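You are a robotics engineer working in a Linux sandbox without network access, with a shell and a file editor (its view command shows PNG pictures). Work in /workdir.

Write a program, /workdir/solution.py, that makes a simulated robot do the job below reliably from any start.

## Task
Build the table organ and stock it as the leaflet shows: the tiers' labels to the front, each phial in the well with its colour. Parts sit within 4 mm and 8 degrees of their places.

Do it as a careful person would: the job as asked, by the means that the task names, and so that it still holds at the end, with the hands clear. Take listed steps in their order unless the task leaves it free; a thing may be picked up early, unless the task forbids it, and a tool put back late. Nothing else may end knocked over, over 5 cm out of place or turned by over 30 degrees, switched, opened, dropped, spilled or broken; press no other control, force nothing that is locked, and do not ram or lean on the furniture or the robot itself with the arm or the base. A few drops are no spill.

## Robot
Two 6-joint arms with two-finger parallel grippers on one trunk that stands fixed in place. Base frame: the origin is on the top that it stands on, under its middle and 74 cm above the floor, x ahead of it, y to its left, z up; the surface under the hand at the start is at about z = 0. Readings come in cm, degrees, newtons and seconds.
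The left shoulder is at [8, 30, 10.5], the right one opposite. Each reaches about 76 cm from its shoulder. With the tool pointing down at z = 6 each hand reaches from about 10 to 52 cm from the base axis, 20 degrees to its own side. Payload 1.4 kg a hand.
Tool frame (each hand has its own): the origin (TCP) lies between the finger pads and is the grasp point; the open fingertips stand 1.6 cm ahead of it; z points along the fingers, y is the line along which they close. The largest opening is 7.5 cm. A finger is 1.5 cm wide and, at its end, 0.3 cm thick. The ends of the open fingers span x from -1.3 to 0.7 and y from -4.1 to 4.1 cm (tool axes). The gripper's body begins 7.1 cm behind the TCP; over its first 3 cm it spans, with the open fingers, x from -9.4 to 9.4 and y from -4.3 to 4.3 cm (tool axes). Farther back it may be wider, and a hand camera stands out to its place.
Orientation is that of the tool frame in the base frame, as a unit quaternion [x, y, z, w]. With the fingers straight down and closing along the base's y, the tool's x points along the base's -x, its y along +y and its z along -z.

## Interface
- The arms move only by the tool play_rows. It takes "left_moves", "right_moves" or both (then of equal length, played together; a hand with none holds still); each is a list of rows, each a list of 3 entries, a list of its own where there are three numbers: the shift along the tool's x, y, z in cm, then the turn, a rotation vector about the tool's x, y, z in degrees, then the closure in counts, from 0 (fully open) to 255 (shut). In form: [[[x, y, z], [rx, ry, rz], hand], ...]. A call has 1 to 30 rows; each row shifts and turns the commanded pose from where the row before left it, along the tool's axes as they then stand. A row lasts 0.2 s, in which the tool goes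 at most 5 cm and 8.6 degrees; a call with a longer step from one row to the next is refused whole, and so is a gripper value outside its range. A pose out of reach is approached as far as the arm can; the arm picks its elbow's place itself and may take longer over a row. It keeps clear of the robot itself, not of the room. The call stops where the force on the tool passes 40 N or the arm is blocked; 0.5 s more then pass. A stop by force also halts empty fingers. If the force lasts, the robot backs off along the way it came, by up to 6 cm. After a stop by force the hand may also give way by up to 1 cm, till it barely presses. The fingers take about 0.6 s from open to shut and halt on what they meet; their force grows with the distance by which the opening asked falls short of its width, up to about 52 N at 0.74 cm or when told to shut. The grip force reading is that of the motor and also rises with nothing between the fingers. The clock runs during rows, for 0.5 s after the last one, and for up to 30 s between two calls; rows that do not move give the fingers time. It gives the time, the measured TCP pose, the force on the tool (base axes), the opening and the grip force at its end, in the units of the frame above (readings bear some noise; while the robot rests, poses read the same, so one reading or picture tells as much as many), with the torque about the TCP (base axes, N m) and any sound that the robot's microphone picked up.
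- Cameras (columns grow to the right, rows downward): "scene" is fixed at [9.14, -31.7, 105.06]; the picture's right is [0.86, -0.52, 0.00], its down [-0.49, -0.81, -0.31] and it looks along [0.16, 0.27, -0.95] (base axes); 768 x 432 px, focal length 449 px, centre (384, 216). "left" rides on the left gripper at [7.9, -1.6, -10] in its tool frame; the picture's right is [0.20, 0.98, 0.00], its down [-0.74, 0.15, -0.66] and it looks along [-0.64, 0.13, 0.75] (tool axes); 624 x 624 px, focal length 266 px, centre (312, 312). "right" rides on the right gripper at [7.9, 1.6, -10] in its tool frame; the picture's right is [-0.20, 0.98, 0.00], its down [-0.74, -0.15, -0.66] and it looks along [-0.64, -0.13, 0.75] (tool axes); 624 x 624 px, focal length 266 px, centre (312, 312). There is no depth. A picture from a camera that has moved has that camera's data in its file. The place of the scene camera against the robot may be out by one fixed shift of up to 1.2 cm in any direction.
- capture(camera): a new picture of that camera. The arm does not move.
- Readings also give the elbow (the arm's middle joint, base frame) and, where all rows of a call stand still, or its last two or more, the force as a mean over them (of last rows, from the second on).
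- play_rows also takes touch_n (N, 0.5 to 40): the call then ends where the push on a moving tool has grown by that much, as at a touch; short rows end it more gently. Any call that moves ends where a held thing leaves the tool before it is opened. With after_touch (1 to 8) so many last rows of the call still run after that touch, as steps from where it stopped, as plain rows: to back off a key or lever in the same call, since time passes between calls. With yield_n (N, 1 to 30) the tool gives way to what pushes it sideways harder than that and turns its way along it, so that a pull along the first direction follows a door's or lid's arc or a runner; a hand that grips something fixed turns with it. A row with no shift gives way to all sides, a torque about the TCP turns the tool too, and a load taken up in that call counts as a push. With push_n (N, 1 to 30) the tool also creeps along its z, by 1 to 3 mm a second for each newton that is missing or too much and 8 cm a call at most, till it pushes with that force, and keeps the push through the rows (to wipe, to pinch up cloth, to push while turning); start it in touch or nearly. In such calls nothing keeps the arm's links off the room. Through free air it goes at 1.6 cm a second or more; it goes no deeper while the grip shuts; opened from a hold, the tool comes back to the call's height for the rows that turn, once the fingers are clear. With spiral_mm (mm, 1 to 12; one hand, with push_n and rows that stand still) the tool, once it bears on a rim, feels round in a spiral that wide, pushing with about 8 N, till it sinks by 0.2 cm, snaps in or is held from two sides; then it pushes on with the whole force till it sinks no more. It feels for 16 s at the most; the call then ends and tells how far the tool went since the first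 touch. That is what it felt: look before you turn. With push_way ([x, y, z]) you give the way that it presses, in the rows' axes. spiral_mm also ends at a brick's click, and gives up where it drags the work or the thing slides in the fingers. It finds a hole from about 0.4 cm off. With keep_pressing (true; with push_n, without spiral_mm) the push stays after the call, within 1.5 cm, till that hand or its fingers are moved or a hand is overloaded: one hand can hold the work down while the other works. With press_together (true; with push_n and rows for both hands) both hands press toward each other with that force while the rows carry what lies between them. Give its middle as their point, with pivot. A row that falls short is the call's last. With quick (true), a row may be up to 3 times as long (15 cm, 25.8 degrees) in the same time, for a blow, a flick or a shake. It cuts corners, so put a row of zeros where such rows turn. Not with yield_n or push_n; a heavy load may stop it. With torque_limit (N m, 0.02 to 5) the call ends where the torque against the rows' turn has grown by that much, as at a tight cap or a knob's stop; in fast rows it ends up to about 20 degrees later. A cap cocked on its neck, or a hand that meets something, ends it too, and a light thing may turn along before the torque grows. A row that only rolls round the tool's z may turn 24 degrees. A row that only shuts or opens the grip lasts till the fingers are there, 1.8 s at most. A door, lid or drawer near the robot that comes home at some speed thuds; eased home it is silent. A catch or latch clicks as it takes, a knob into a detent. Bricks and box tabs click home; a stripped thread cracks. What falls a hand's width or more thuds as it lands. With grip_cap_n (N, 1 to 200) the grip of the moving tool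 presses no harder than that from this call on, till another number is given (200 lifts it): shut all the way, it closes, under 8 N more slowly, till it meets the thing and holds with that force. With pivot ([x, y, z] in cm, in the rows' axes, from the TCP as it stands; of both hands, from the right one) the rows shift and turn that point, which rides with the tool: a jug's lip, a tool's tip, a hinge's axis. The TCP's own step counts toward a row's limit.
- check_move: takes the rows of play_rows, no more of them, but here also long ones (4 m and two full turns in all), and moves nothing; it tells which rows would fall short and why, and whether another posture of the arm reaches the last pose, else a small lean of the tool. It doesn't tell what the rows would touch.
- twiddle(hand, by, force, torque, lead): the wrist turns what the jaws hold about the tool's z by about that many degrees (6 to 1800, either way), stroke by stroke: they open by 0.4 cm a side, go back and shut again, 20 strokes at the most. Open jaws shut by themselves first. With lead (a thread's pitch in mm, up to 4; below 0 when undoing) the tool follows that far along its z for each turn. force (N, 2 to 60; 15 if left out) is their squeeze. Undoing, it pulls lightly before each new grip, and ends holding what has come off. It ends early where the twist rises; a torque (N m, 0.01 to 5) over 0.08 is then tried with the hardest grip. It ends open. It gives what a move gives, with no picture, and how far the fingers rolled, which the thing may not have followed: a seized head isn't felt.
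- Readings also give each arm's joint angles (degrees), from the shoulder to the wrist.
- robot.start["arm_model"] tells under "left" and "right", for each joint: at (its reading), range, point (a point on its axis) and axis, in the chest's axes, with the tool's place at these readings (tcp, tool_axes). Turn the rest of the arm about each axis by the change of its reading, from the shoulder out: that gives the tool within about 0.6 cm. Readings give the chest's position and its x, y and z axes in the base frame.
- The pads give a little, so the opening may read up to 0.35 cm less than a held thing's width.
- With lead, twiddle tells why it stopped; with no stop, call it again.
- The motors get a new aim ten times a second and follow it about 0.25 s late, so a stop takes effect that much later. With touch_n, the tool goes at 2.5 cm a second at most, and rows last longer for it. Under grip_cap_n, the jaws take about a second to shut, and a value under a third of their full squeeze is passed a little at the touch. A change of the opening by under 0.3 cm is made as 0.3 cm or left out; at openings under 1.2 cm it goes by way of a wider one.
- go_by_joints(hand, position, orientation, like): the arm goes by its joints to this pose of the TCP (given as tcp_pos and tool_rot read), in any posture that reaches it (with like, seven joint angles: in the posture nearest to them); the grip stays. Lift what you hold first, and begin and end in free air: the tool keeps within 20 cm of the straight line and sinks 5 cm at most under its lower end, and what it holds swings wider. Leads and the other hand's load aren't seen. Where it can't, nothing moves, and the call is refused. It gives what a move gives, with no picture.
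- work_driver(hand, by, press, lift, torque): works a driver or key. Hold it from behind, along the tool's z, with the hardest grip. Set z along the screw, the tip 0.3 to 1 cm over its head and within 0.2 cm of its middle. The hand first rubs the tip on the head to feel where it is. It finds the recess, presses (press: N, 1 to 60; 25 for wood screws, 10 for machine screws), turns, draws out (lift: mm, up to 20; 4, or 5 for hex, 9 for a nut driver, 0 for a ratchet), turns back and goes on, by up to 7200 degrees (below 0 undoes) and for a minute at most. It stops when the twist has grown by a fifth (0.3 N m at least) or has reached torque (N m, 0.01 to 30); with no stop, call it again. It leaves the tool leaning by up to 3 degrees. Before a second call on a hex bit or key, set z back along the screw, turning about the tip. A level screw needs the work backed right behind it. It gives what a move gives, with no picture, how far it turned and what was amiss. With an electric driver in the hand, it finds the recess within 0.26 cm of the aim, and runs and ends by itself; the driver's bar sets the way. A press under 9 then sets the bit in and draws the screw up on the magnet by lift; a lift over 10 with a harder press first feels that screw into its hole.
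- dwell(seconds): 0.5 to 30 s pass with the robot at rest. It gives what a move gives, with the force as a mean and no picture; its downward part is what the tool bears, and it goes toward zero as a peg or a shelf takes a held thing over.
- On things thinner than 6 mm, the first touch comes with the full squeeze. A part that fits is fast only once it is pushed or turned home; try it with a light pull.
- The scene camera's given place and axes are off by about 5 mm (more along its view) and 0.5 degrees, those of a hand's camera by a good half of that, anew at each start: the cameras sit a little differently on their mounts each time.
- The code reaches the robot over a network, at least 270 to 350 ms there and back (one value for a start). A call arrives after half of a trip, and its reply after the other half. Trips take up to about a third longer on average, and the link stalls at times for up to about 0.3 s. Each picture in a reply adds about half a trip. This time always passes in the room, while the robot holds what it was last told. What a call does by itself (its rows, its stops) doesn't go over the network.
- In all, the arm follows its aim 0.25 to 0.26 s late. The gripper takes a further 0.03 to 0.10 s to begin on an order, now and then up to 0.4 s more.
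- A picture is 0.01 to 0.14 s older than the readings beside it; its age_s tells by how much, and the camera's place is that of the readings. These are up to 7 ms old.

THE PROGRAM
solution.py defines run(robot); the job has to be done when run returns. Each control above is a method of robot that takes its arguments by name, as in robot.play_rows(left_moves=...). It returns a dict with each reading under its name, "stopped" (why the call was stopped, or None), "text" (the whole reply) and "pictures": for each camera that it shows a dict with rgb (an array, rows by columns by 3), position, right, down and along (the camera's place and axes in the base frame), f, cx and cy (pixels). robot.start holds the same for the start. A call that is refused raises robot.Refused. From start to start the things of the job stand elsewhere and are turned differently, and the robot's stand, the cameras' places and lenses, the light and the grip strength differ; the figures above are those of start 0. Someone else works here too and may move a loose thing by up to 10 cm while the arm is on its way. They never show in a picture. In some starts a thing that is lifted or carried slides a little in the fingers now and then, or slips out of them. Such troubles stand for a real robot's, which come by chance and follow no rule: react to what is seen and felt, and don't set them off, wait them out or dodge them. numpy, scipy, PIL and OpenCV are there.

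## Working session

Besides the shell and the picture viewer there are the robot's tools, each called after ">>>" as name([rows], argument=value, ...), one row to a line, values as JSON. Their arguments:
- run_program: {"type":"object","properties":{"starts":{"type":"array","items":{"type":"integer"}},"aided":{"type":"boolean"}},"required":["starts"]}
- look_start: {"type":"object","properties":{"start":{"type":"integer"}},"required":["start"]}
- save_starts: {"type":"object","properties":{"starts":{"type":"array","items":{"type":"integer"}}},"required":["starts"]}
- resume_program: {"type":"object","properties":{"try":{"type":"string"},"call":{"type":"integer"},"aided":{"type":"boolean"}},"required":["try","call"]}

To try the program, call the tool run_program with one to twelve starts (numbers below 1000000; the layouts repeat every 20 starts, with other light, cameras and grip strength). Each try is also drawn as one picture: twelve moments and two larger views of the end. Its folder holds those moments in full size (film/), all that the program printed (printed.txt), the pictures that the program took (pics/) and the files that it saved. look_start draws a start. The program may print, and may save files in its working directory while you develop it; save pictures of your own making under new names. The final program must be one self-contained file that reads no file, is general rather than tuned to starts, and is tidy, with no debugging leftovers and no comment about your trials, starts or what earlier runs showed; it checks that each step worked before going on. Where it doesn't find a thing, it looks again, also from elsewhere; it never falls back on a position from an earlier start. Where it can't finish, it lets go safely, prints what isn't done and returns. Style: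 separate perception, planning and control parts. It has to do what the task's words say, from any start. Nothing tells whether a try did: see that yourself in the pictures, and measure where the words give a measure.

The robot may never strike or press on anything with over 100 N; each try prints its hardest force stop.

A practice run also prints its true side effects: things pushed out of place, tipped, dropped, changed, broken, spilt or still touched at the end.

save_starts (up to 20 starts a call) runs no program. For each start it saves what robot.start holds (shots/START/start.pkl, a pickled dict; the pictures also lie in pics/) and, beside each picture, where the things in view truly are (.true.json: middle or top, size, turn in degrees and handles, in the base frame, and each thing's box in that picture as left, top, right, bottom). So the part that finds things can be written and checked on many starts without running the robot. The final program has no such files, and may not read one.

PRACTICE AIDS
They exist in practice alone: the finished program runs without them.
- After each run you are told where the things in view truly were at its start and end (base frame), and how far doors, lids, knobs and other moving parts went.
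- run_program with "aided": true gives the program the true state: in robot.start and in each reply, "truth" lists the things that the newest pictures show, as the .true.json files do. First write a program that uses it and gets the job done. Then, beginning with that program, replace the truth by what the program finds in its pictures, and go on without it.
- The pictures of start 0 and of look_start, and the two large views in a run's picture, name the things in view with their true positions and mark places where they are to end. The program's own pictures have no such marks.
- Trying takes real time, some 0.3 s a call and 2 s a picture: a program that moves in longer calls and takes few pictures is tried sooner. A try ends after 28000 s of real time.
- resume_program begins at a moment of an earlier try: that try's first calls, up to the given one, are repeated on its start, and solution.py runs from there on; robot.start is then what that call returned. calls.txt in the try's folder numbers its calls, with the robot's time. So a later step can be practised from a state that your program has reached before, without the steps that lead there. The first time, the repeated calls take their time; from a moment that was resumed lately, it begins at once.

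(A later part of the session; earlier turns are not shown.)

>>> run_program(starts=[40,43,47,62,71,77])

```text
start 40: the program ran to its end; ended at 568 s after 264 calls; force stops 0; side effects: none; picture: runs/030_start40/film.png
truly, at the start (base frame, cm): stepped organ side middle [34.5, 5.5, 8.7], turned -90.0 degrees; stepped organ side middle [34.5, 10.0, 8.7], turned -90.0 degrees; organ crest board middle [34.5, -23.5, 3.4], turned 0.0 degrees; base note tier middle [34.5, -37.3, 2.1], turned -180.0 degrees; brown capped phial middle [31.2, 22.0, 4.2], turned -90.0 degrees; blue capped phial middle [37.4, 28.0, 4.2], turned -90.0 degrees; red capped phial middle [24.8, 17.9, 4.2], turned -90.0 degrees; heart note tier middle [34.5, -45.1, 2.1], turned -180.0 degrees; pink capped phial middle [35.7, 16.6, 4.2], turned -45.0 degrees; purple capped phial middle [24.5, 29.3, 4.2], turned 31.0 degrees; white capped phial middle [31.2, 16.0, 4.2], turned -90.0 degrees; head note tier middle [34.5, -29.5, 2.1], turned -180.0 degrees; yellow capped phial middle [37.4, 22.0, 4.2], turned -90.0 degrees; orange capped phial middle [25.0, 22.0, 4.2], turned -90.0 degrees; green capped phial middle [31.2, 28.0, 4.2], turned -90.0 degrees; china blotter pot middle [46.3, 20.1, 4.3], turned 162.0 degrees
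truly, at the end (base frame, cm): stepped organ side middle [35.5, -17.8, 10.3], turned -90.0 degrees; stepped organ side middle [35.5, -0.2, 10.3], turned -90.0 degrees; organ crest board middle [42.9, -9.2, 17.5], turned -90.0 degrees; base note tier middle [34.5, -37.3, 2.1], turned 180.0 degrees; brown capped phial middle [31.2, 22.0, 4.2], turned -90.0 degrees; red capped phial middle [24.8, 17.9, 4.2], turned -90.0 degrees; heart note tier middle [34.5, -45.1, 2.1], turned 180.0 degrees; purple capped phial middle [24.5, 29.3, 4.2], turned 31.0 degrees; head note tier middle [35.9, -30.0, 2.1], turned 180.0 degrees; orange capped phial middle [25.0, 22.0, 4.2], turned -90.0 degrees; green capped phial middle [31.2, 28.0, 4.2], turned -90.0 degrees; table organ plinth middle [33.5, -9.0, 2.6], turned -90.0 degrees; organ parts board middle [34.5, -9.0, 1.2], turned -90.0 degrees; table organ leaflet middle [61.5, -20.9, 13.3], turned -91.0 degrees
solution.py:206: RuntimeWarning: Mean of empty slice.
  self.centre = inner[self.distance(inner) < 0].mean(0)
  ret = um.true_divide(

start 43: the program ran to its end; ended at 504 s after 185 calls; force stops 0; side effects: none; picture: runs/030_start43/film.png
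truly, at the start (base frame, cm): stepped organ side middle [29.5, 0.5, 8.7], turned -90.0 degrees; stepped organ side middle [29.5, 5.0, 8.7], turned -90.0 degrees; organ crest board middle [29.5, -28.5, 3.4], turned 0.0 degrees; base note tier middle [29.5, -42.3, 2.1], turned -180.0 degrees; brown capped phial middle [25.6, 16.1, 4.2], turned 92.0 degrees; blue capped phial middle [32.4, 23.0, 4.2], turned -90.0 degrees; red capped phial middle [20.0, 11.0, 4.2], turned -90.0 degrees; heart note tier middle [29.5, -50.1, 2.1], turned -180.0 degrees; pink capped phial middle [33.0, 10.0, 4.2], turned 4.0 degrees; purple capped phial middle [20.0, 23.0, 4.2], turned -90.0 degrees; white capped phial middle [26.5, 9.9, 4.2], turned 38.0 degrees; head note tier middle [29.5, -34.5, 2.1], turned -180.0 degrees; yellow capped phial middle [32.9, 15.6, 4.2], turned 12.0 degrees; orange capped phial middle [20.0, 17.0, 4.2], turned -90.0 degrees; green capped phial middle [26.2, 23.0, 4.2], turned -90.0 degrees; china blotter pot middle [40.7, 14.1, 4.3], turned -58.0 degrees
truly, at the end (base frame, cm): stepped organ side middle [30.5, -22.8, 10.3], turned -90.0 degrees; stepped organ side middle [30.6, -5.2, 10.3], turned -90.0 degrees; organ crest board middle [44.2, -31.0, 1.5], turned 98.0 degrees; base note tier middle [29.5, -42.3, 2.1], turned 180.0 degrees; red capped phial middle [20.0, 11.0, 4.2], turned -90.0 degrees; heart note tier middle [29.5, -50.1, 2.1], turned 180.0 degrees; pink capped phial middle [33.0, 10.0, 4.2], turned 3.0 degrees; purple capped phial middle [20.0, 23.0, 4.2], turned -90.0 degrees; white capped phial middle [26.5, 9.9, 4.2], turned 37.0 degrees; head note tier middle [29.5, -34.5, 2.1], turned 180.0 degrees; yellow capped phial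 middle [32.9, 15.6, 4.2], turned 12.0 degrees; orange capped phial middle [20.0, 17.0, 4.2], turned -90.0 degrees; green capped phial middle [26.2, 23.0, 4.2], turned -90.0 degrees; china blotter pot middle [40.7, 14.1, 4.3], turned -58.0 degrees; table organ plinth middle [28.5, -14.0, 2.6], turned -90.0 degrees; organ parts board middle [29.5, -14.0, 1.2], turned -90.0 degrees
solution.py:206: RuntimeWarning: Mean of empty slice.
  self.centre = inner[self.distance(inner) < 0].mean(0)
  ret = um.true_divide(
Stopped: there is no way to move the crest
Not done: crest, head tier, heart tier, base tier, green phial, orange phial, yellow phial, white phial, purple phial, pink phial, red phial, blue phial, brown phial, pot

start 47: the program ran to its end; ended at 324 s after 151 calls; force stops 0; side effects: none; picture: runs/030_start47/film.png
truly, at the start (base frame, cm): stepped organ side middle [34.5, 10.5, 8.7], turned -90.0 degrees; stepped organ side middle [34.5, 15.0, 8.7], turned -90.0 degrees; organ crest board middle [34.5, -18.5, 3.4], turned 0.0 degrees; base note tier middle [34.5, -32.3, 2.1], turned -180.0 degrees; brown capped phial middle [31.2, 27.0, 4.2], turned -90.0 degrees; blue capped phial middle [37.4, 33.0, 4.2], turned -90.0 degrees; red capped phial middle [26.5, 21.9, 4.2], turned 126.0 degrees; heart note tier middle [33.5, -41.0, 2.1], turned -171.0 degrees; pink capped phial middle [37.4, 21.0, 4.2], turned -90.0 degrees; purple capped phial middle [25.0, 33.0, 4.2], turned -90.0 degrees; white capped phial middle [31.2, 21.0, 4.2], turned -90.0 degrees; head note tier middle [34.5, -24.5, 2.1], turned -180.0 degrees; yellow capped phial middle [36.1, 25.4, 4.2], turned 96.0 degrees; orange capped phial middle [25.0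, 27.0, 4.2], turned -90.0 degrees; green capped phial middle [31.2, 33.0, 4.2], turned -90.0 degrees; china blotter pot middle [43.6, 20.8, 4.3], turned 9.0 degrees
truly, at the end (base frame, cm): stepped organ side middle [35.5, -13.4, 10.3], turned -90.0 degrees; stepped organ side middle [35.5, 4.8, 10.3], turned -90.0 degrees; organ crest board middle [42.9, -4.4, 17.5], turned 90.0 degrees; base note tier middle [34.5, -32.3, 2.1], turned -180.0 degrees; brown capped phial middle [31.2, 27.0, 4.2], turned -90.0 degrees; blue capped phial middle [37.4, 33.0, 4.2], turned -90.0 degrees; red capped phial middle [26.5, 21.9, 4.2], turned 126.0 degrees; heart note tier middle [33.5, -41.0, 2.1], turned -171.0 degrees; pink capped phial middle [37.4, 21.0, 4.2], turned -90.0 degrees; purple capped phial middle [25.0, 33.0, 4.2], turned -90.0 degrees; white capped phial middle [31.2, 21.0, 4.2], turned -90.0 degrees; head note tier middle [34.5, -24.5, 2.1], turned -180.0 degrees; yellow capped phial middle [36.1, 25.4, 4.2], turned 96.0 degrees; orange capped phial middle [25.0, 27.0, 4.2], turned -90.0 degrees; green capped phial middle [31.2, 33.0, 4.2], turned -90.0 degrees; china blotter pot middle [43.6, 20.8, 4.3], turned 9.0 degrees
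solution.py:206: RuntimeWarning: Mean of empty slice.
  self.centre = inner[self.distance(inner) < 0].mean(0)
  ret = um.true_divide(

start 62: the program ran to its end; ended at 358 s after 128 calls; force stops 0; side effects: none; picture: runs/030_start62/film.png
truly, at the start (base frame, cm): stepped organ side middle [34.5, 0.5, 8.7], turned -90.0 degrees; stepped organ side middle [34.5, 5.0, 8.7], turned -90.0 degrees; organ crest board middle [48.5, -28.4, 2.2], turned -90.0 degrees; base note tier middle [34.5, -42.3, 2.1], turned -180.0 degrees; brown capped phial middle [31.2, 17.0, 4.2], turned -90.0 degrees; blue capped phial middle [37.4, 23.0, 4.2], turned -90.0 degrees; red capped phial middle [25.0, 11.0, 4.2], turned -90.0 degrees; heart note tier middle [34.5, -50.1, 2.1], turned -180.0 degrees; pink capped phial middle [38.6, 9.3, 4.2], turned -58.0 degrees; purple capped phial middle [25.0, 23.0, 4.2], turned -90.0 degrees; white capped phial middle [31.2, 11.0, 4.2], turned -90.0 degrees; head note tier middle [34.5, -34.5, 2.1], turned -180.0 degrees; yellow capped phial middle [37.4, 18.2, 4.2], turned -134.0 degrees; orange capped phial middle [25.0, 17.0, 4.2], turned -90.0 degrees; green capped phial middle [31.2, 23.0, 4.2], turned -90.0 degrees; china blotter pot middle [44.9, 11.4, 4.3], turned -60.0 degrees
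truly, at the end (base frame, cm): stepped organ side middle [35.5, -22.8, 10.3], turned -90.0 degrees; stepped organ side middle [35.6, -5.2, 10.3], turned -90.0 degrees; organ crest board middle [49.2, -18.7, 1.3], turned -90.0 degrees; base note tier middle [34.5, -42.3, 2.1], turned 180.0 degrees; brown capped phial middle [31.2, 17.0, 4.2], turned -90.0 degrees; blue capped phial middle [37.4, 23.0, 4.2], turned -90.0 degrees; red capped phial middle [25.0, 11.0, 4.2], turned -90.0 degrees; heart note tier middle [34.5, -50.1, 2.1], turned 180.0 degrees; pink capped phial middle [38.6, 9.3, 4.2], turned -59.0 degrees; purple capped phial middle [25.0, 23.0, 4.2], turned -90.0 degrees; white capped phial middle [31.2, 11.0, 4.2], turned -90.0 degrees; head note tier middle [34.5, -34.5, 2.1], turned 180.0 degrees; yellow capped phial middle [37.4, 18.2, 4.2], turned -135.0 degrees; orange capped phial middle [25.0, 17.0, 4.2], turned -90.0 degrees; green capped phial middle [31.2, 23.0, 4.2], turned -90.0 degrees; china blotter pot middle [44.9, 11.4, 4.3], turned -60.0 degrees
solution.py:206: RuntimeWarning: Mean of empty slice.
  self.centre = inner[self.distance(inner) < 0].mean(0)
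  ret = um.true_divide(
Stopped: there is no way to move the crest
Not done: crest, head tier, heart tier, base tier, green phial, orange phial, yellow phial, white phial, purple phial, pink phial, red phial, blue phial, brown phial, pot

start 71: the program ran to its end; ended at 805 s after 468 calls; force stops 0; side effects: none; picture: runs/030_start71/film.png
truly, at the start (base frame, cm): stepped organ side middle [34.5, 5.5, 8.7], turned -90.0 degrees; stepped organ side middle [34.5, 10.0, 8.7], turned -90.0 degrees; organ crest board middle [47.3, -3.8, 3.4], turned 89.0 degrees; base note tier middle [34.5, -37.3, 2.1], turned -180.0 degrees; brown capped phial middle [30.9, 20.9, 4.2], turned -10.0 degrees; blue capped phial middle [37.4, 28.0, 4.2], turned -90.0 degrees; red capped phial middle [25.0, 16.0, 4.2], turned -90.0 degrees; heart note tier middle [38.8, -47.9, 2.1], turned 179.0 degrees; pink capped phial middle [37.4, 16.0, 4.2], turned -90.0 degrees; purple capped phial middle [25.0, 28.0, 4.2], turned -90.0 degrees; white capped phial middle [32.3, 14.8, 4.2], turned -67.0 degrees; head note tier middle [34.5, -29.5, 2.1], turned -180.0 degrees; yellow capped phial middle [37.4, 22.0, 4.2], turned -90.0 degrees; orange capped phial middle [23.8, 22.7, 4.2], turned -169.0 degrees; green capped phial middle [31.2, 28.0, 4.2], turned -90.0 degrees; china blotter pot middle [53.4, 16.5, 1.4], turned -89.0 degrees
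truly, at the end (base frame, cm): stepped organ side middle [33.9, -14.5, 4.0], turned -63.0 degrees; stepped organ side middle [31.0, -57.5, 7.5], turned -135.0 degrees; organ crest board middle [47.2, -43.5, 1.6], turned -5.0 degrees; base note tier middle [34.5, -37.3, 2.1], turned -180.0 degrees; brown capped phial middle [30.9, 20.9, 4.2], turned -10.0 degrees; blue capped phial middle [37.4, 28.0, 4.2], turned -90.0 degrees; red capped phial middle [25.0, 16.0, 4.2], turned -90.0 degrees; heart note tier middle [38.8, -47.9, 2.1], turned 178.0 degrees; pink capped phial middle [37.4, 16.0, 4.2], turned -90.0 degrees; purple capped phial middle [25.0, 28.0, 4.2], turned -90.0 degrees; white capped phial middle [32.3, 14.8, 4.2], turned -67.0 degrees; head note tier middle [34.5, -29.5, 2.1], turned -180.0 degrees; yellow capped phial middle [37.4, 22.0, 4.2], turned -90.0 degrees; orange capped phial middle [23.8, 22.7, 4.2], turned -169.0 degrees; green capped phial middle [31.2, 28.0, 4.2], turned -90.0 degrees; china blotter pot middle [53.4, 16.5, 1.4], turned -89.0 degrees
solution.py:206: RuntimeWarning: Mean of empty slice.
  self.centre = inner[self.distance(inner) < 0].mean(0)
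  ret = um.true_divide(

start 77: the program ran to its end; ended at 300 s after 143 calls; force stops 0; side effects: none; picture: runs/030_start77/film.png
truly, at the start (base frame, cm): stepped organ side middle [34.5, 15.5, 8.7], turned -90.0 degrees; stepped organ side middle [34.5, 20.0, 8.7], turned -90.0 degrees; organ crest board middle [34.5, -13.5, 3.4], turned 0.0 degrees; base note tier middle [34.5, -27.3, 2.1], turned -180.0 degrees; brown capped phial middle [31.2, 32.0, 4.2], turned -90.0 degrees; blue capped phial middle [38.8, 40.0, 4.2], turned -98.0 degrees; red capped phial middle [25.0, 26.0, 4.2], turned -90.0 degrees; heart note tier middle [34.5, -35.1, 2.1], turned -180.0 degrees; pink capped phial middle [39.4, 25.4, 4.2], turned 42.0 degrees; purple capped phial middle [25.0, 38.0, 4.2], turned -90.0 degrees; white capped phial middle [31.2, 26.0, 4.2], turned -90.0 degrees; head note tier middle [34.5, -19.5, 2.1], turned -180.0 degrees; yellow capped phial middle [37.4, 32.0, 4.2], turned -90.0 degrees; orange capped phial middle [26.6, 32.1, 4.2], turned 127.0 degrees; green capped phial middle [31.2, 38.0, 4.2], turned -90.0 degrees; china blotter pot middle [42.0, 35.0, 4.3], turned -134.0 degrees
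truly, at the end (base frame, cm): stepped organ side middle [35.5, -7.8, 10.3], turned -90.0 degrees; stepped organ side middle [35.5, 9.8, 10.3], turned -90.0 degrees; organ crest board middle [42.9, 0.9, 17.5], turned 90.0 degrees; base note tier middle [34.5, -27.3, 2.1], turned 180.0 degrees; brown capped phial middle [31.2, 32.0, 4.2], turned -90.0 degrees; blue capped phial middle [38.8, 40.0, 4.2], turned -98.0 degrees; red capped phial middle [25.0, 26.0, 4.2], turned -90.0 degrees; heart note tier middle [34.5, -35.1, 2.1], turned 180.0 degrees; pink capped phial middle [39.4, 25.4, 4.2], turned 42.0 degrees; purple capped phial middle [25.0, 38.0, 4.2], turned -90.0 degrees; white capped phial middle [31.2, 26.0, 4.2], turned -90.0 degrees; head note tier middle [34.5, -19.5, 2.1], turned 180.0 degrees; yellow capped phial middle [37.4, 32.0, 4.2], turned -90.0 degrees; orange capped phial middle [26.6, 32.1, 4.2], turned 127.0 degrees; green capped phial middle [31.2, 38.0, 4.2], turned -90.0 degrees; china blotter pot middle [42.0, 35.0, 4.3], turned -134.0 degrees
solution.py:206: RuntimeWarning: Mean of empty slice.
  self.centre = inner[self.distance(inner) < 0].mean(0)
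  ret = um.true_divide(
```

```bash
cd /workdir; cat sm.sh; for s in 40 43 47 62 71 77; do echo "== $s"; grep -E "MOVE|TROUBLE|DROP|SET DOWN|FOUND|placed|STOP" runs/030_start$s/log.txt | grep -v "^  *[0-9]\{1,2\}   search" | cut -c1-150 | awk '{k=$2 $3 $4 $5 $6; if(k!=p)print; p=k}' | tail -n +5 | head -60; done
```

```text
#!/bin/bash
for r in runs/$1_*; do echo == $r $(grep -o 'rss=[0-9]*' $r/log.txt | tail -1) SLID $(grep -c SLID $r/log.txt) refit $(grep -c refit $r/log.txt) MISSING $(grep -c MISSING $r/log.txt) moves $(grep -c MOVE $r/log.txt); awk '/MOVE/{m=$3" "$4;k=0} /TROUBLE|DROP|STOP|SOUND|SET DOWN|held off/{print substr($0,1,130)} /hover/{if(++k>1)print $1,"retry",m}' $r/log.txt; done
== 40
 82 MOVE crest right 0.72 final tilt 45 t=177 rss=425
 97   STOP stopped in row 7 (right hand): the held thing left the tool; the commanded pose is now the measured one
 98 TROUBLE the crest slipped out of the hand
104   search crest FOUND 1 1.11  0.8 [ 37.03 -21.16   2.55] 74 0.07
104 MOVE SHOVE crest right [ 47.76 -21.7    4.22] [ 0.23  0.4  -0.89] [-1. -0.  0.] 12
116   search crest FOUND 1 0.98  0.68 [ 32.49 -21.46   3.11] -123 -0.13
116 MOVE SHOVE crest right [ 42.99 -21.71   3.8 ] [ 0.22  0.08 -0.97] [-1.    0.01  0.  ] 2
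128   search crest FOUND 1 0.96  0.64 [ 32.62 -21.43   2.98] 86 -0.08
128 MOVE right side right 0.94 final tilt 35 t=289 rss=439
160   placed [ 0.07 -0.02  0.03] [ 0.13 -0.01  0.07]
160 MOVE SHOVE crest right [ 23.87 -18.68   5.13] [ 0.01 -0.02 -1.  ] [ 0. -1.  0.] 2
174   search crest FOUND 1 1.01  0.71 [ 32.65 -21.35   2.76] -100 -0.03
174 MOVE SHOVE crest right [ 43.42 -21.46   4.12] [ 0.36  0.31 -0.88] [-1.   -0.03  0.  ] 10
187   search crest FOUND 1 1.07  0.74 [ 22.8  -22.35   1.7 ] -7 0.02
187 MOVE SHOVE crest right [ 14.57 -26.22   2.45] [-0.22 -0.01 -0.98] [-0.11  0.99  0.  ] 2
200   search crest FOUND 1 1.1  0.81 [ 22.71 -22.27   2.3 ] -5 -0.03
200 MOVE head tier right 4.55 [ 35.59 -29.54   1.13] tilt 10 t=457 rss=439
227 MOVE crest right 4.3 final tilt 90 t=501 rss=439
264   placed [-0.06 -0.15 -0.04] [0.13 0.07 0.41]
== 43
 86 MOVE crest right 0.72 final tilt 35 t=183 rss=463
102 DROP crest 12 27 [ 37.43 -23.23  25.35]
104 TROUBLE dropped on purpose
136   search crest FOUND 1 1.04  0.73 [ 42.05 -28.47   1.66] 177 -0.18
136 MOVE crest right 4.3 [ 20.3  -61.48   0.67] tilt 90 t=351 rss=463
152   STOP stopped in row 9 (right hand): the held thing left the tool; the commanded pose is now the measured one
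153 TROUBLE the crest slipped out of the hand
158   search crest FOUND 1 1.12  0.83 [ 44.13 -30.82   1.34] 127 0.03
158 MOVE SHOVE crest right [ 47.56 -38.89   2.49] [ 0.03 -0.06 -1.  ] [-0.98 -0.19  0.  ] 2
170   search crest FOUND 1 1.11  0.82 [ 43.38 -30.97   1.4 ] 179 0.29
170 TROUBLE there is no way to move the crest
180   search crest FOUND 0 1.22  0.9 [ 43.46 -30.94   1.44] 174 0.22
180 TROUBLE there is no way to move the crest
180   search crest FOUND 0 1.22  0.9 [ 43.46 -30.94   1.44] 174 0.22
180 TROUBLE there is no way to move the crest
182   search crest FOUND 0 1.21  0.89 [ 43.46 -30.93   1.43] 174 0.22
182 TROUBLE there is no way to move the crest
== 47
 84 MOVE crest right 0.72 final tilt 45 t=190 rss=453
 99 DROP crest 19 24 [42.22 -6.53 22.26]
101 TROUBLE dropped on purpose
109   search crest FOUND 1 1.02  0.72 [32.47 -6.15  3.97] -132 0.02
109 MOVE crest right 4.3 final tilt 90 t=245 rss=453
151   placed [-0.18  0.09 -0.01] [-0.02  1.5   0.6 ]
== 62
 85 MOVE crest right 0.72 final tilt 50 t=185 rss=474
 98 DROP crest 10 16 [ 48.79 -18.33  24.29]
100 TROUBLE dropped on purpose
111   search crest FOUND 1 1.13  0.82 [ 49.91 -17.99   1.28] 179 -0.27
111 TROUBLE there is no way to move the crest
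119   search crest FOUND 0 1.18  0.86 [ 50.07 -18.03   1.17] -180 -0.25
119 TROUBLE there is no way to move the crest
119   search crest FOUND 0 1.17  0.86 [ 50.06 -18.03   1.17] -180 -0.25
119 TROUBLE there is no way to move the crest
121   search crest FOUND 0 1.15  0.84 [ 50.06 -18.03   1.17] -180 -0.26
121 TROUBLE there is no way to move the crest
121   search crest FOUND 0 1.15  0.84 [ 50.04 -18.01   1.17] -180 -0.26
121 TROUBLE there is no way to move the crest
== 71
 79   STOP stopped in row 8 (right hand): the held thing left the tool; the commanded pose is now the measured one
 80 TROUBLE the right side slipped out of the hand
 86 MOVE right side right 0.94 final tilt 40 t=255 rss=495
154 TROUBLE the right side doesn't go in
155 SET DOWN 127 [32.75 10.13  1.21]
170 MOVE right side right 0.94 final tilt 35 t=376 rss=495
236 TROUBLE the right side doesn't go in
237 SET DOWN 120 [32.72 10.19  1.23]
248 MOVE right side right 0.94 final tilt 45 t=486 rss=495
304 TROUBLE the right side doesn't go in
305 SET DOWN 135 [ 30.83 -56.69   0.11]
320 MOVE right side right 0.94 final tilt 40 t=590 rss=495
377 TROUBLE the right side doesn't go in
378 SET DOWN 151 [ 29.39 -57.29   0.09]
392 MOVE right side right 0.94 final tilt 45 t=694 rss=495
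451 TROUBLE the right side doesn't go in
452 SET DOWN 161 [ 29.47 -57.35   0.11]
== 77
 85 MOVE crest right 0.72 final tilt 50 t=182 rss=428
100 DROP crest 22 30 [41.08 -3.79 26.51]
102 TROUBLE dropped on purpose
108   search crest FOUND 1 1.01  0.69 [31.4  -0.68  3.67] -42 0.08
108 MOVE crest left 4.3 final tilt 90 t=224 rss=428
143   placed [-0.04  0.01 -0.06] [ 0.03  0.22 -0.16]
```

```bash
cd /workdir && sed -n 1,200p runs/030_start71/log.txt | awk '$1>=40 && $1<=125' | cut -c1-190
```

```text
 40   look r [-0.01 -0.01  0.02] [-0.01 -0.05  0.04] 7 
 40   before grip [-0.05  0.06 -0.03]
 41   width 0.71 0.72
 44   look r [-0.01  0.05  0.05] [ 0.11 -0.05  0.02] 10 cres:66/217
 44   in hand [0.23 0.07 0.05] [-0.89  0.91  0.51] 0.71
 45 DROP crest 20 34 [ 44.89 -42.54  15.83]
 47 TROUBLE dropped on purpose
 49 MISSING ['crest']
 50   refit pot 0.42 0.55 [  0.15   1.48   1.29 -10.35  -2.49   5.96]
 51   look r [ 0.08 -0.14 -0.21] [ 0.44 -0.22 -0.12] 6 pot:42/52!
 51 MISSING ['crest', 'pot']
 53   look r [ 0.04 -0.04 -0.05] [-0.21 -0.05 -0.01] 12 
 53   search crest none 1 0.73 FLOATS 0.57 [43.16 63.7  10.01] -68 0.04
 53   search pot none 0 0.73 FLOATS 0.48 [39.48 47.62  4.19] 112 0.0
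 53 MISSING ['crest', 'pot']
 55   look r [0.06 0.14 0.  ] [ 0.19 -0.12  0.24] 6 pot:42/42!
 55   search crest none 1 0.94 FLOATS 0.61 [ 36.22 -42.4    6.2 ] 84 0.91
 55   search pot none 1 0.97 FLOATS 0.67 [ 48.78 -29.28   7.53] 121 0.65
 55 MISSING ['crest', 'pot']
 58   look l [ 0.13  0.22 -0.05] [ 0.31 -0.27 -0.09] 7 pot:42/38!
 58   search crest FOUND 1 1.06  0.83 [ 45.73 -43.07   1.37] 138 -0.05
 58   search pot none 0 0.84 FLOATS 0.57 [ 48.84 -10.62   4.19] 81 0.0
 58 MISSING ['pot']
 60   look l [-0.01  0.   -0.01] [ 0.05 -0.06 -0.07] 7 pot:39/43!
 60   search pot none 0 0.92 FLOATS 0.65 [ 48.85 -13.13   4.19] -91 0.0
 60 MISSING ['pot']
 62   look l [-0.06 -0.03  0.01] [-0.01  0.   -0.01] 9 pot:32/27!
 62   search pot FOUND 1 0.93  0.68 [ 50.62 -13.21   4.86] 45 0.73
 62 MOVE right side right 0.94 final tilt 45 t=183 rss=495
 65   look r [ 0.07 -0.1  -0.12] [-0.3  -0.27 -0.15] 12 
 67   look r [-0.12  0.1   0.  ] [ 0.05 -0.01  0.15] 10 pot:51/37
 69   look r [ 0.01 -0.02 -0.01] [-0.08 -0.01  0.04] 10 pot:55/37
 74   look r [ 0.05 -0.02 -0.02] [-0.02  0.   -0.11] 8 pot:48/39
 74   before grip [-0.05  0.01  0.01]
 75   width 0.92 0.94
 78   look r [-0.03 -0.03 -0.03] [-0.09  0.07  0.  ] 9 righ:75/211 pot:51/39
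 78   in hand [ 0.05  0.01 -0.05] [-0.12 -0.12 -0.27] 0.92
 79   STOP stopped in row 8 (right hand): the held thing left the tool; the commanded pose is now the measured one
 80 TROUBLE the right side slipped out of the hand
 82 MISSING ['right side']
 84   look r [0.01 0.01 0.02] [ 0.05 -0.18 -0.14] 12 pot:42/37
 84 MISSING ['right side']
 85   refit pot 0.21 0.41 [-0.08 -0.63 -0.36  1.47  0.62 -1.35]
 86   look r [ 0.01  0.05 -0.03] [0.14 0.14 0.33] 9 pot:21/48!
 86   search right side FOUND 1 1.13 FLOATS 0.8 [12.42 54.08 10.67] 133 -0.1
 86   search pot FOUND 0 0.86  0.62 [51.99 17.26  1.4 ] 7 0.0
 86 MOVE right side right 0.94 final tilt 40 t=255 rss=495
 88   look r [ 0.11  0.04 -0.09] [ 0.01 -0.06 -0.38] 12 
 90   look r [-0.12  0.04  0.03] [ 0.04 -0.01  0.27] 11 
 92   look r [0.01 0.01 0.03] [ 0.06 -0.02 -0.01] 9 
 99   look r [ 0.02 -0.03 -0.02] [-0.04  0.08 -0.03] 8 
 99   before grip [-0.04  0.05 -0.02]
100   width 0.94 0.94
103   look r [-0.01  0.    0.01] [ 0.   -0.03  0.  ] 8 righ:74/213
103   in hand [-0.1   0.04 -0.11] [-0.35 -0.35 -0.02] 0.92
105   look r [-0.02  0.02  0.05] [ 0.31 -0.07  0.16] 8 righ:75/212
107   look r [ 0.02 -0.04  0.03] [-0.07 -0.14 -0.07] 8 righ:75/213
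108     held off [-0.47 -0.17 -0.59] [-3.6 -0.6  5.8]
110   look r [ 0.02 -0.03 -0.  ] [-0.03  0.   -0.13] 8 righ:75/212
113   look l [ 0.01 -0.01  0.05] [-0.08 -0.08  0.03] 7 righ:72/162
114   look r [0.03 0.02 0.03] [ 0.07 -0.15  0.02] 8 righ:75/212
115     held off [-0.48 -0.01 -0.51] [-2.8  0.1 10.1]
117   look l [-0.01  0.01  0.01] [ 0.01  0.01 -0.01] 7 righ:71/162
118   look r [-0.   -0.04 -0.03] [-0.1   0.04 -0.09] 8 righ:75/212
120   look l [-0.  0.  0.] [ 0.02  0.01 -0.01] 7 righ:73/161
121   look r [0.05 0.01 0.04] [ 0.01 -0.21  0.04] 8 righ:74/212
122     held off [-0.44 -0.01 -0.56] [-3.4 -1.3 11.5]
124   look l [-0.   -0.    0.01] [-0.    0.01 -0.01] 7 righ:71/161
125   look r [-0.   -0.05 -0.02] [-0.11  0.07 -0.16] 8 righ:76/212
```

View /workdir/runs/030_start71/film.png

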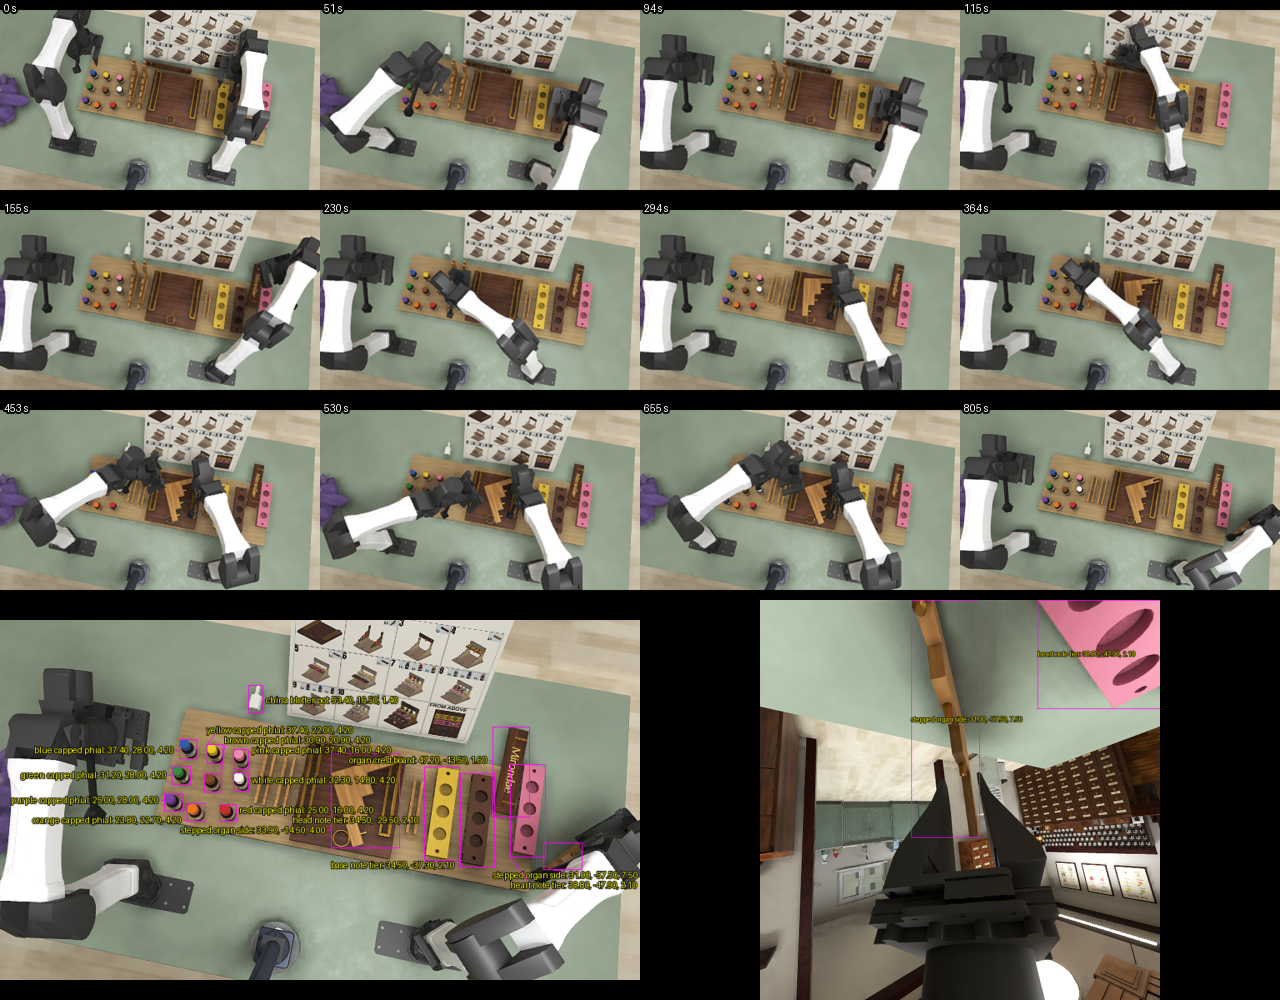

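```bash
cd /workdir && cat src/d_search.py
```

```text
# ======================================================================================
# Perception: finding things
# ======================================================================================

BEARINGS = unit(RANDOM.normal(size=(400, 3)))
FOUND = 0.78        # the rating that a pose needs


def in_work_area(points, extra=0):
    """Which points are in front of the robot and near enough to an arm."""
    ahead, aside = points[:, X] - 6, abs(points[:, Y]) - 30
    return (ahead > 2) & (aside < 35) & (np.hypot(ahead, aside) < 59 + extra)


def in_batches(function, poses):
    """The function's values for many poses, a few thousand at a time to spare memory."""
    return np.concatenate([function(batch) for batch in np.array_split(poses, 1 + len(poses) // 3000)])


@lru_cache(maxsize=None)
def aspects(shape):
    """For each bearing from the part: edge samples, their tangents and spots that show from there."""
    def some(shown, count):
        shown = np.flatnonzero(shown) if shown.any() else np.arange(len(shown))
        return shown[((np.arange(count) + 0.5) * len(shown) / count).astype(int)]

    rows = []
    for eye in shape.middle + 30 * BEARINGS:
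        points, tangents = shape.edges_from(eye)
        edges = some(~shape.hides(eye, points), 20 + int(4 * shape.radius))
        rows.append((points[edges], tangents[edges], some(~shape.hides(eye, shape.spots), 14)))
    return [np.array(column) for column in zip(*rows)]


class Search:
    """Looks for one thing in several pictures at once, by trying poses."""

    def __init__(self, world, thing, pictures):
        self.world, self.thing, self.shape, self.pictures = world, thing, thing.shape, pictures
        self.others = [other for other in world.known() if other is not thing and not other.missed]
        self.space = Space([(other.shape, other.pose) for other in self.others])
        names, self.paint_of = np.unique(thing.paints, return_inverse=True)
        self.edges = {picture: self.unexplained(picture) for picture in pictures}
        self.paints = {picture: np.array([picture.paint_map(name) for name in names]) * self.edges[picture].free
                       for picture in pictures}

    def unexplained(self, picture):
        """The picture's edges, but for those of the known things and the leaflet's print."""
        cells, normals = [np.zeros((2, 0), int)], [np.zeros((0, 2))]
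        free = picture.free.astype(np.uint8)
        for other in self.others:
            if other.shape is LEAFLET:
                sheet = carry(other.pose, LEAFLET.points)
                sheet = picture.project(sheet[carry(inverse(picture.camera), sheet)[:, Z] > 2])
                if len(sheet):
                    cv2.fillConvexPoly(free, cv2.convexHull(sheet.astype(np.int32)), 0)
            if other not in picture.explained:
                points, tangents = picture.edge_samples(other.shape, other.pose, 2)
                points, tangents = carry(other.pose, points), tangents @ other.pose[:3, :3].T
                seen = self.world.visible(picture, points)
                picture.explained[other] = (picture.cells(picture.project(points[seen])),
                                            picture.normals(points[seen], tangents[seen]))
            cells.append(picture.explained[other][0])
            normals.append(picture.explained[other][1])
        return picture.edges.without(np.hstack(cells), np.vstack(normals), free > 0)

    def stances(self, count, tumbled):
        """Random attitudes and heights: at rest on the table, the board or the plinth, or any at all."""
        rests = np.array(self.shape.rests)
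        rests = rests[RANDOM.integers(len(rests), size=count) * (RANDOM.random(count) < 0.6)]
        heights = RANDOM.choice((0, BOARD_TOP, BOARD_TOP, BOARD_TOP + PLINTH_TOP), count)
        if tumbled:
            lean = RANDOM.choice((0, 0.1, 0.5), (count, 1)) * RANDOM.normal(size=(count, 6)) * [0, 0, 0, 1, 1, 0]
            rests = self.shape.grounded(nudge(rests, lean))
            heights = np.where(RANDOM.random(count) < 0.3, RANDOM.uniform(0, 12, count), heights)
        return shift(z=heights) @ turn(Z, RANDOM.uniform(0, 360, count)) @ rests

    def guesses(self, poses):
        """Slides each pose sideways till one of its spots lies on a pixel of that spot's paint."""
        found = []
        for picture, some in zip(self.pictures, np.array_split(poses, len(self.pictures))):
            spots = RANDOM.integers(len(self.paint_of), size=len(some))
            pixels = np.zeros((len(some), 2))
            busy = self.edges[picture].blurred(8).max(0) / 255
            for paint, likeness in enumerate(self.paints[picture]):
                sums = np.cumsum((likeness * busy) ** 2)
                drawn = self.paint_of[spots] == paint
                cells = np.searchsorted(sums, sums[-1] * RANDOM.random(drawn.sum()))
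                pixels[drawn] = np.transpose(np.unravel_index(cells, likeness.shape)[::-1])
            rays = np.c_[(pixels - picture.centre) / picture.focal, np.ones(len(some))] @ picture.camera[:3, :3].T
            offsets = carry(some, self.shape.spots[spots, None])[:, 0] - picture.camera[:3, 3]
            slides = rays * offsets[:, Z:] / np.minimum(rays[:, Z:], -0.01) - offsets
            found.append(shift(*slides.T[:2]) @ some)
        return np.concatenate(found)

    def rough(self, poses, reach=None):
        """Scores by the paints, and with a reach by the edges too, as if nothing stood in the way."""
        points, tangents, spots = aspects(self.shape)
        back, paint, edge = inverse(poses), np.array([[0], [0.5]]), np.array([[0], [0.5]])
        for picture in self.pictures:
            cameras, free = back @ picture.camera, self.edges[picture].free
            bearing = (np.float32(cameras[:, :3, 3] - self.shape.middle) @ np.float32(BEARINGS.T)).argmax(1)
            cells = picture.cells(picture.project(self.shape.spots[spots[bearing]], cameras))
            likeness = self.paints[picture][(self.paint_of[spots[bearing]], *cells)] / 255
            paint = paint + [likeness.mean(1), free[cells].mean(1)]
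            if reach:
                normals = picture.normals(points[bearing], tangents[bearing], cameras)
                cells = picture.cells(picture.project(points[bearing], cameras))
                edge = edge + [self.edges[picture].near(cells, normals, reach).mean(1), free[cells].mean(1)]
        return edge[0] / edge[1] + 0.6 * paint[0] / paint[1]

    def possible(self, poses):
        """Which poses keep the part in the work area, and out of the table and of the known things."""
        inside = in_work_area(carry(poses, self.shape.middle[None])[:, 0], 18 * (self.shape is LEAFLET))
        if self.others:
            inside[inside] = self.space.gap(poses[inside], np.c_[self.shape.core, 0 * self.shape.core[:, 0]]) > 0
        return inside

    def floats(self, pose):
        """Whether the part lacks something to rest on, at any side of its centre."""
        shape = self.shape
        if shape is LEAFLET or not self.others:
            return False
        balls = np.vstack([shape.hull, np.c_[shape.points, 0 * shape.points[:, 0]], shape.outlines])
        points = carry(pose, balls[:, :3])
        touching = points[self.space.gap(shift(*points.T), np.zeros((1, 4))) - balls[:, 3] < 0.45]
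        reach = (touching - carry(pose, shape.centre[None]))[:, :2] @ BEARINGS[:, :2].T
        return (reach.max(0, initial=-np.inf) < -0.5).any()

    def distinct(self, poses, scores, count, apart):
        """The best poses, with none close to a better one."""
        corners = np.sort(carry(poses, self.shape.corners), 1)
        corners = corners.mean(1, keepdims=True) if self.shape.round else corners
        left, chosen = np.argsort(-scores), []
        while len(left) and len(chosen) < count:
            chosen.append(left[0])
            left = left[(abs(corners[left] - corners[left[0]]).max((1, 2)) > apart)
                        | (poses[left, :3, Z] @ poses[left[0], :3, Z] < 0.9)]
        return poses[chosen]

    def jitter(self, poses, scale):
        """Random neighbours; they turn about the part's middle."""
        middle = shift(*self.shape.middle)
        return nudge(poses @ middle, scale * RANDOM.normal(size=poses.shape[:-2] + (6,))) @ inverse(middle)

    def climb(self, poses, scale, count, rate):
        """Moves each pose to the best of its neighbours."""
        tried = self.jitter(np.repeat(poses[:, None], count, 1), scale * (np.arange(count) > 0)[:, None])
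        scores = rate(tried.reshape(-1, 4, 4)).reshape(-1, count)
        return tried[np.arange(len(poses)), scores.argmax(1)], scores.max(1)

    def rater(self, pose):
        """A function that rates the edges and paints at poses near this one, by what shows of it."""
        shown = []
        for picture in self.pictures:
            points, tangents = picture.edge_samples(self.shape, pose, 5)
            both = np.vstack([points, self.shape.spots])
            seen = self.world.visible(picture, carry(pose, both), self.thing)
            seen &= self.edges[picture].free[picture.cells(picture.project(carry(pose, both)))]
            seen &= ~self.shape.hides((inverse(pose) @ picture.camera)[:3, 3], both)
            edges, spots = np.split(seen, [len(points)])
            normals = picture.normals(points[edges], tangents[edges], inverse(pose) @ picture.camera)
            shown.append((picture, points[edges], normals, np.flatnonzero(spots)))

        def rate(poses, reach):
            edge, paint = 0, 0
            for picture, points, normals, spots in shown:
                cameras = inverse(poses) @ picture.camera
                edge += self.edges[picture].near(picture.cells(picture.project(points, cameras)),
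                                                 normals, reach).sum(-1)
                cells = picture.cells(picture.project(self.shape.spots[spots], cameras))
                paint += self.paints[picture][(self.paint_of[spots], *cells)].sum(-1) / 255
            return (edge / (sum(len(each[1]) for each in shown) + 2 * self.shape.radius),
                    paint / (sum(len(each[3]) for each in shown) + 2))
        return rate

    def best(self, tumbled, seeds=(), rating=FOUND):
        """The pose that fits best, or None if none fits well."""
        shape = self.shape
        scale = spread(1, 60 / shape.radius) * (0.6 if tumbled else np.array([1, 1, 0, 0, 0, 1]))
        poses = self.guesses(self.stances((20000 if shape.round else 60000) * (1 + tumbled), tumbled))
        poses = poses[in_batches(self.possible, poses)]
        if not len(poses):
            return None
        poses = poses[np.argsort(-in_batches(self.rough, poses))[:8000 * (1 + tumbled)]]
        scores = in_batches(partial(self.rough, reach=8), poses)
        poses = np.array([*self.distinct(poses, scores, 120, 1.5), *seeds])
        for step, reach, kept in ((0.7, 8, 80), (0.5, 8, 50), (0.4, 4, 30), (0.25, 4, 15), (0.2, 4, 6)):
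            for _ in range(1 + 2 * tumbled):
                poses, scores = self.climb(poses, step * scale, 30, lambda some: self.rough(some, reach))
            poses = self.distinct(poses, (scores + self.upright(poses)) * self.possible(poses), kept, 0.7)
        best = (rating, None)
        tried = []  #DEV
        for pose in poses:
            for steps in (((0.3, 4), (0.2, 4), (0.15, 2)), ((0.1, 2), (0.07, 2), (0.05, 2))) * (1 + tumbled):
                rate = self.rater(pose)
                for step, reach in steps:
                    pose = self.climb(pose[None], step * scale, 60,
                                      lambda some: np.dot((1, 0.4), rate(some, reach)))[0][0]
            edge, paint = rate(pose, 2)
            tried.append((round(edge + 0.4 * paint, 2), 'FLOATS' * int(self.floats(pose)), round(edge, 2), carry(pose, shape.middle[None])[0], round(np.degrees(np.arctan2(pose[1, 0], pose[0, 0]))), round(pose[2, 2], 2)))  #DEV
            score = edge + 0.4 * paint - 0.2 * self.floats(pose)
            if edge > 0.55 and score > rating and self.possible(pose[None])[0]:
                best = max(best, (score + self.upright(pose), pose), key=lambda each: each[0])
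        log("  search", self.thing.name, "FOUND" if best[1] is not None else "none", int(tumbled), *max(tried, key=lambda t: t[0]))  #DEV
        return best[1]

    @staticmethod
    def upright(poses):
        """A bonus for standing the right way up."""
        return 0.1 * (poses[..., Z, Z] > 0.8)


def anchor(world, picture):
    """Looks for the plinth; if it shows, it tells where the board is and how the camera is turned."""
    plinth, board = world["plinth"], world["board"]
    seen = Search(world, plinth, [picture]).best(True)
    if seen is None or seen[Z, Z] < 0.98:
        return
    level = shift(*seen[:2, 3], BOARD_TOP) @ turn(Z, np.degrees(np.arctan2(seen[1, 0], seen[0, 0])))
    world.put(plinth, level, spread((4, 4, 0.02), (0.15, 0.15, 8)))
    world.put(board, level, np.zeros(6))
    world.rewrite(board.slots, world.own_rows(plinth.slots), spread((0.15, 0.15, 0.01), (0.03, 0.03, 0.3)))
    world.assume(world.relative_rows(picture, [plinth]), twist_between(level, seen), spread(0.4, 1))
    world.observe(picture)


def locate(world, thing, pictures, tumbled, rating):
    """Searches the pictures for a missing thing, and puts it where it is found."""
    seeds = [world["board"].pose @ rack for rack in thing.shape.racks] + [thing.pose] * thing.missed
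    layout = world.layout()
    if thing.name in CARRIERS and all(name in layout for name in CARRIERS[thing.name]):
        seeds.append(seat_of(layout, thing.name).pose)
    pose = Search(world, thing, pictures).best(tumbled, seeds, rating)
    if pose is None:
        return
    if thing.missed:
        pose = nearest_twin(thing.shape, pose, thing.pose)
        moved = length(carry(pose, thing.shape.corners) - carry(thing.pose, thing.shape.corners)).max()
        thing.false_alarms = (thing.false_alarms + 1) * (moved < 0.6)
        if moved < 0.3:
            thing.missed = False
            return
    world.put(thing, pose, TUMBLED if tumbled or thing.missed else STANDING)
    for picture in pictures:
        picture.explained.pop(thing, None)
        world.read_colours(picture, thing)
    world.sort_phials()
```

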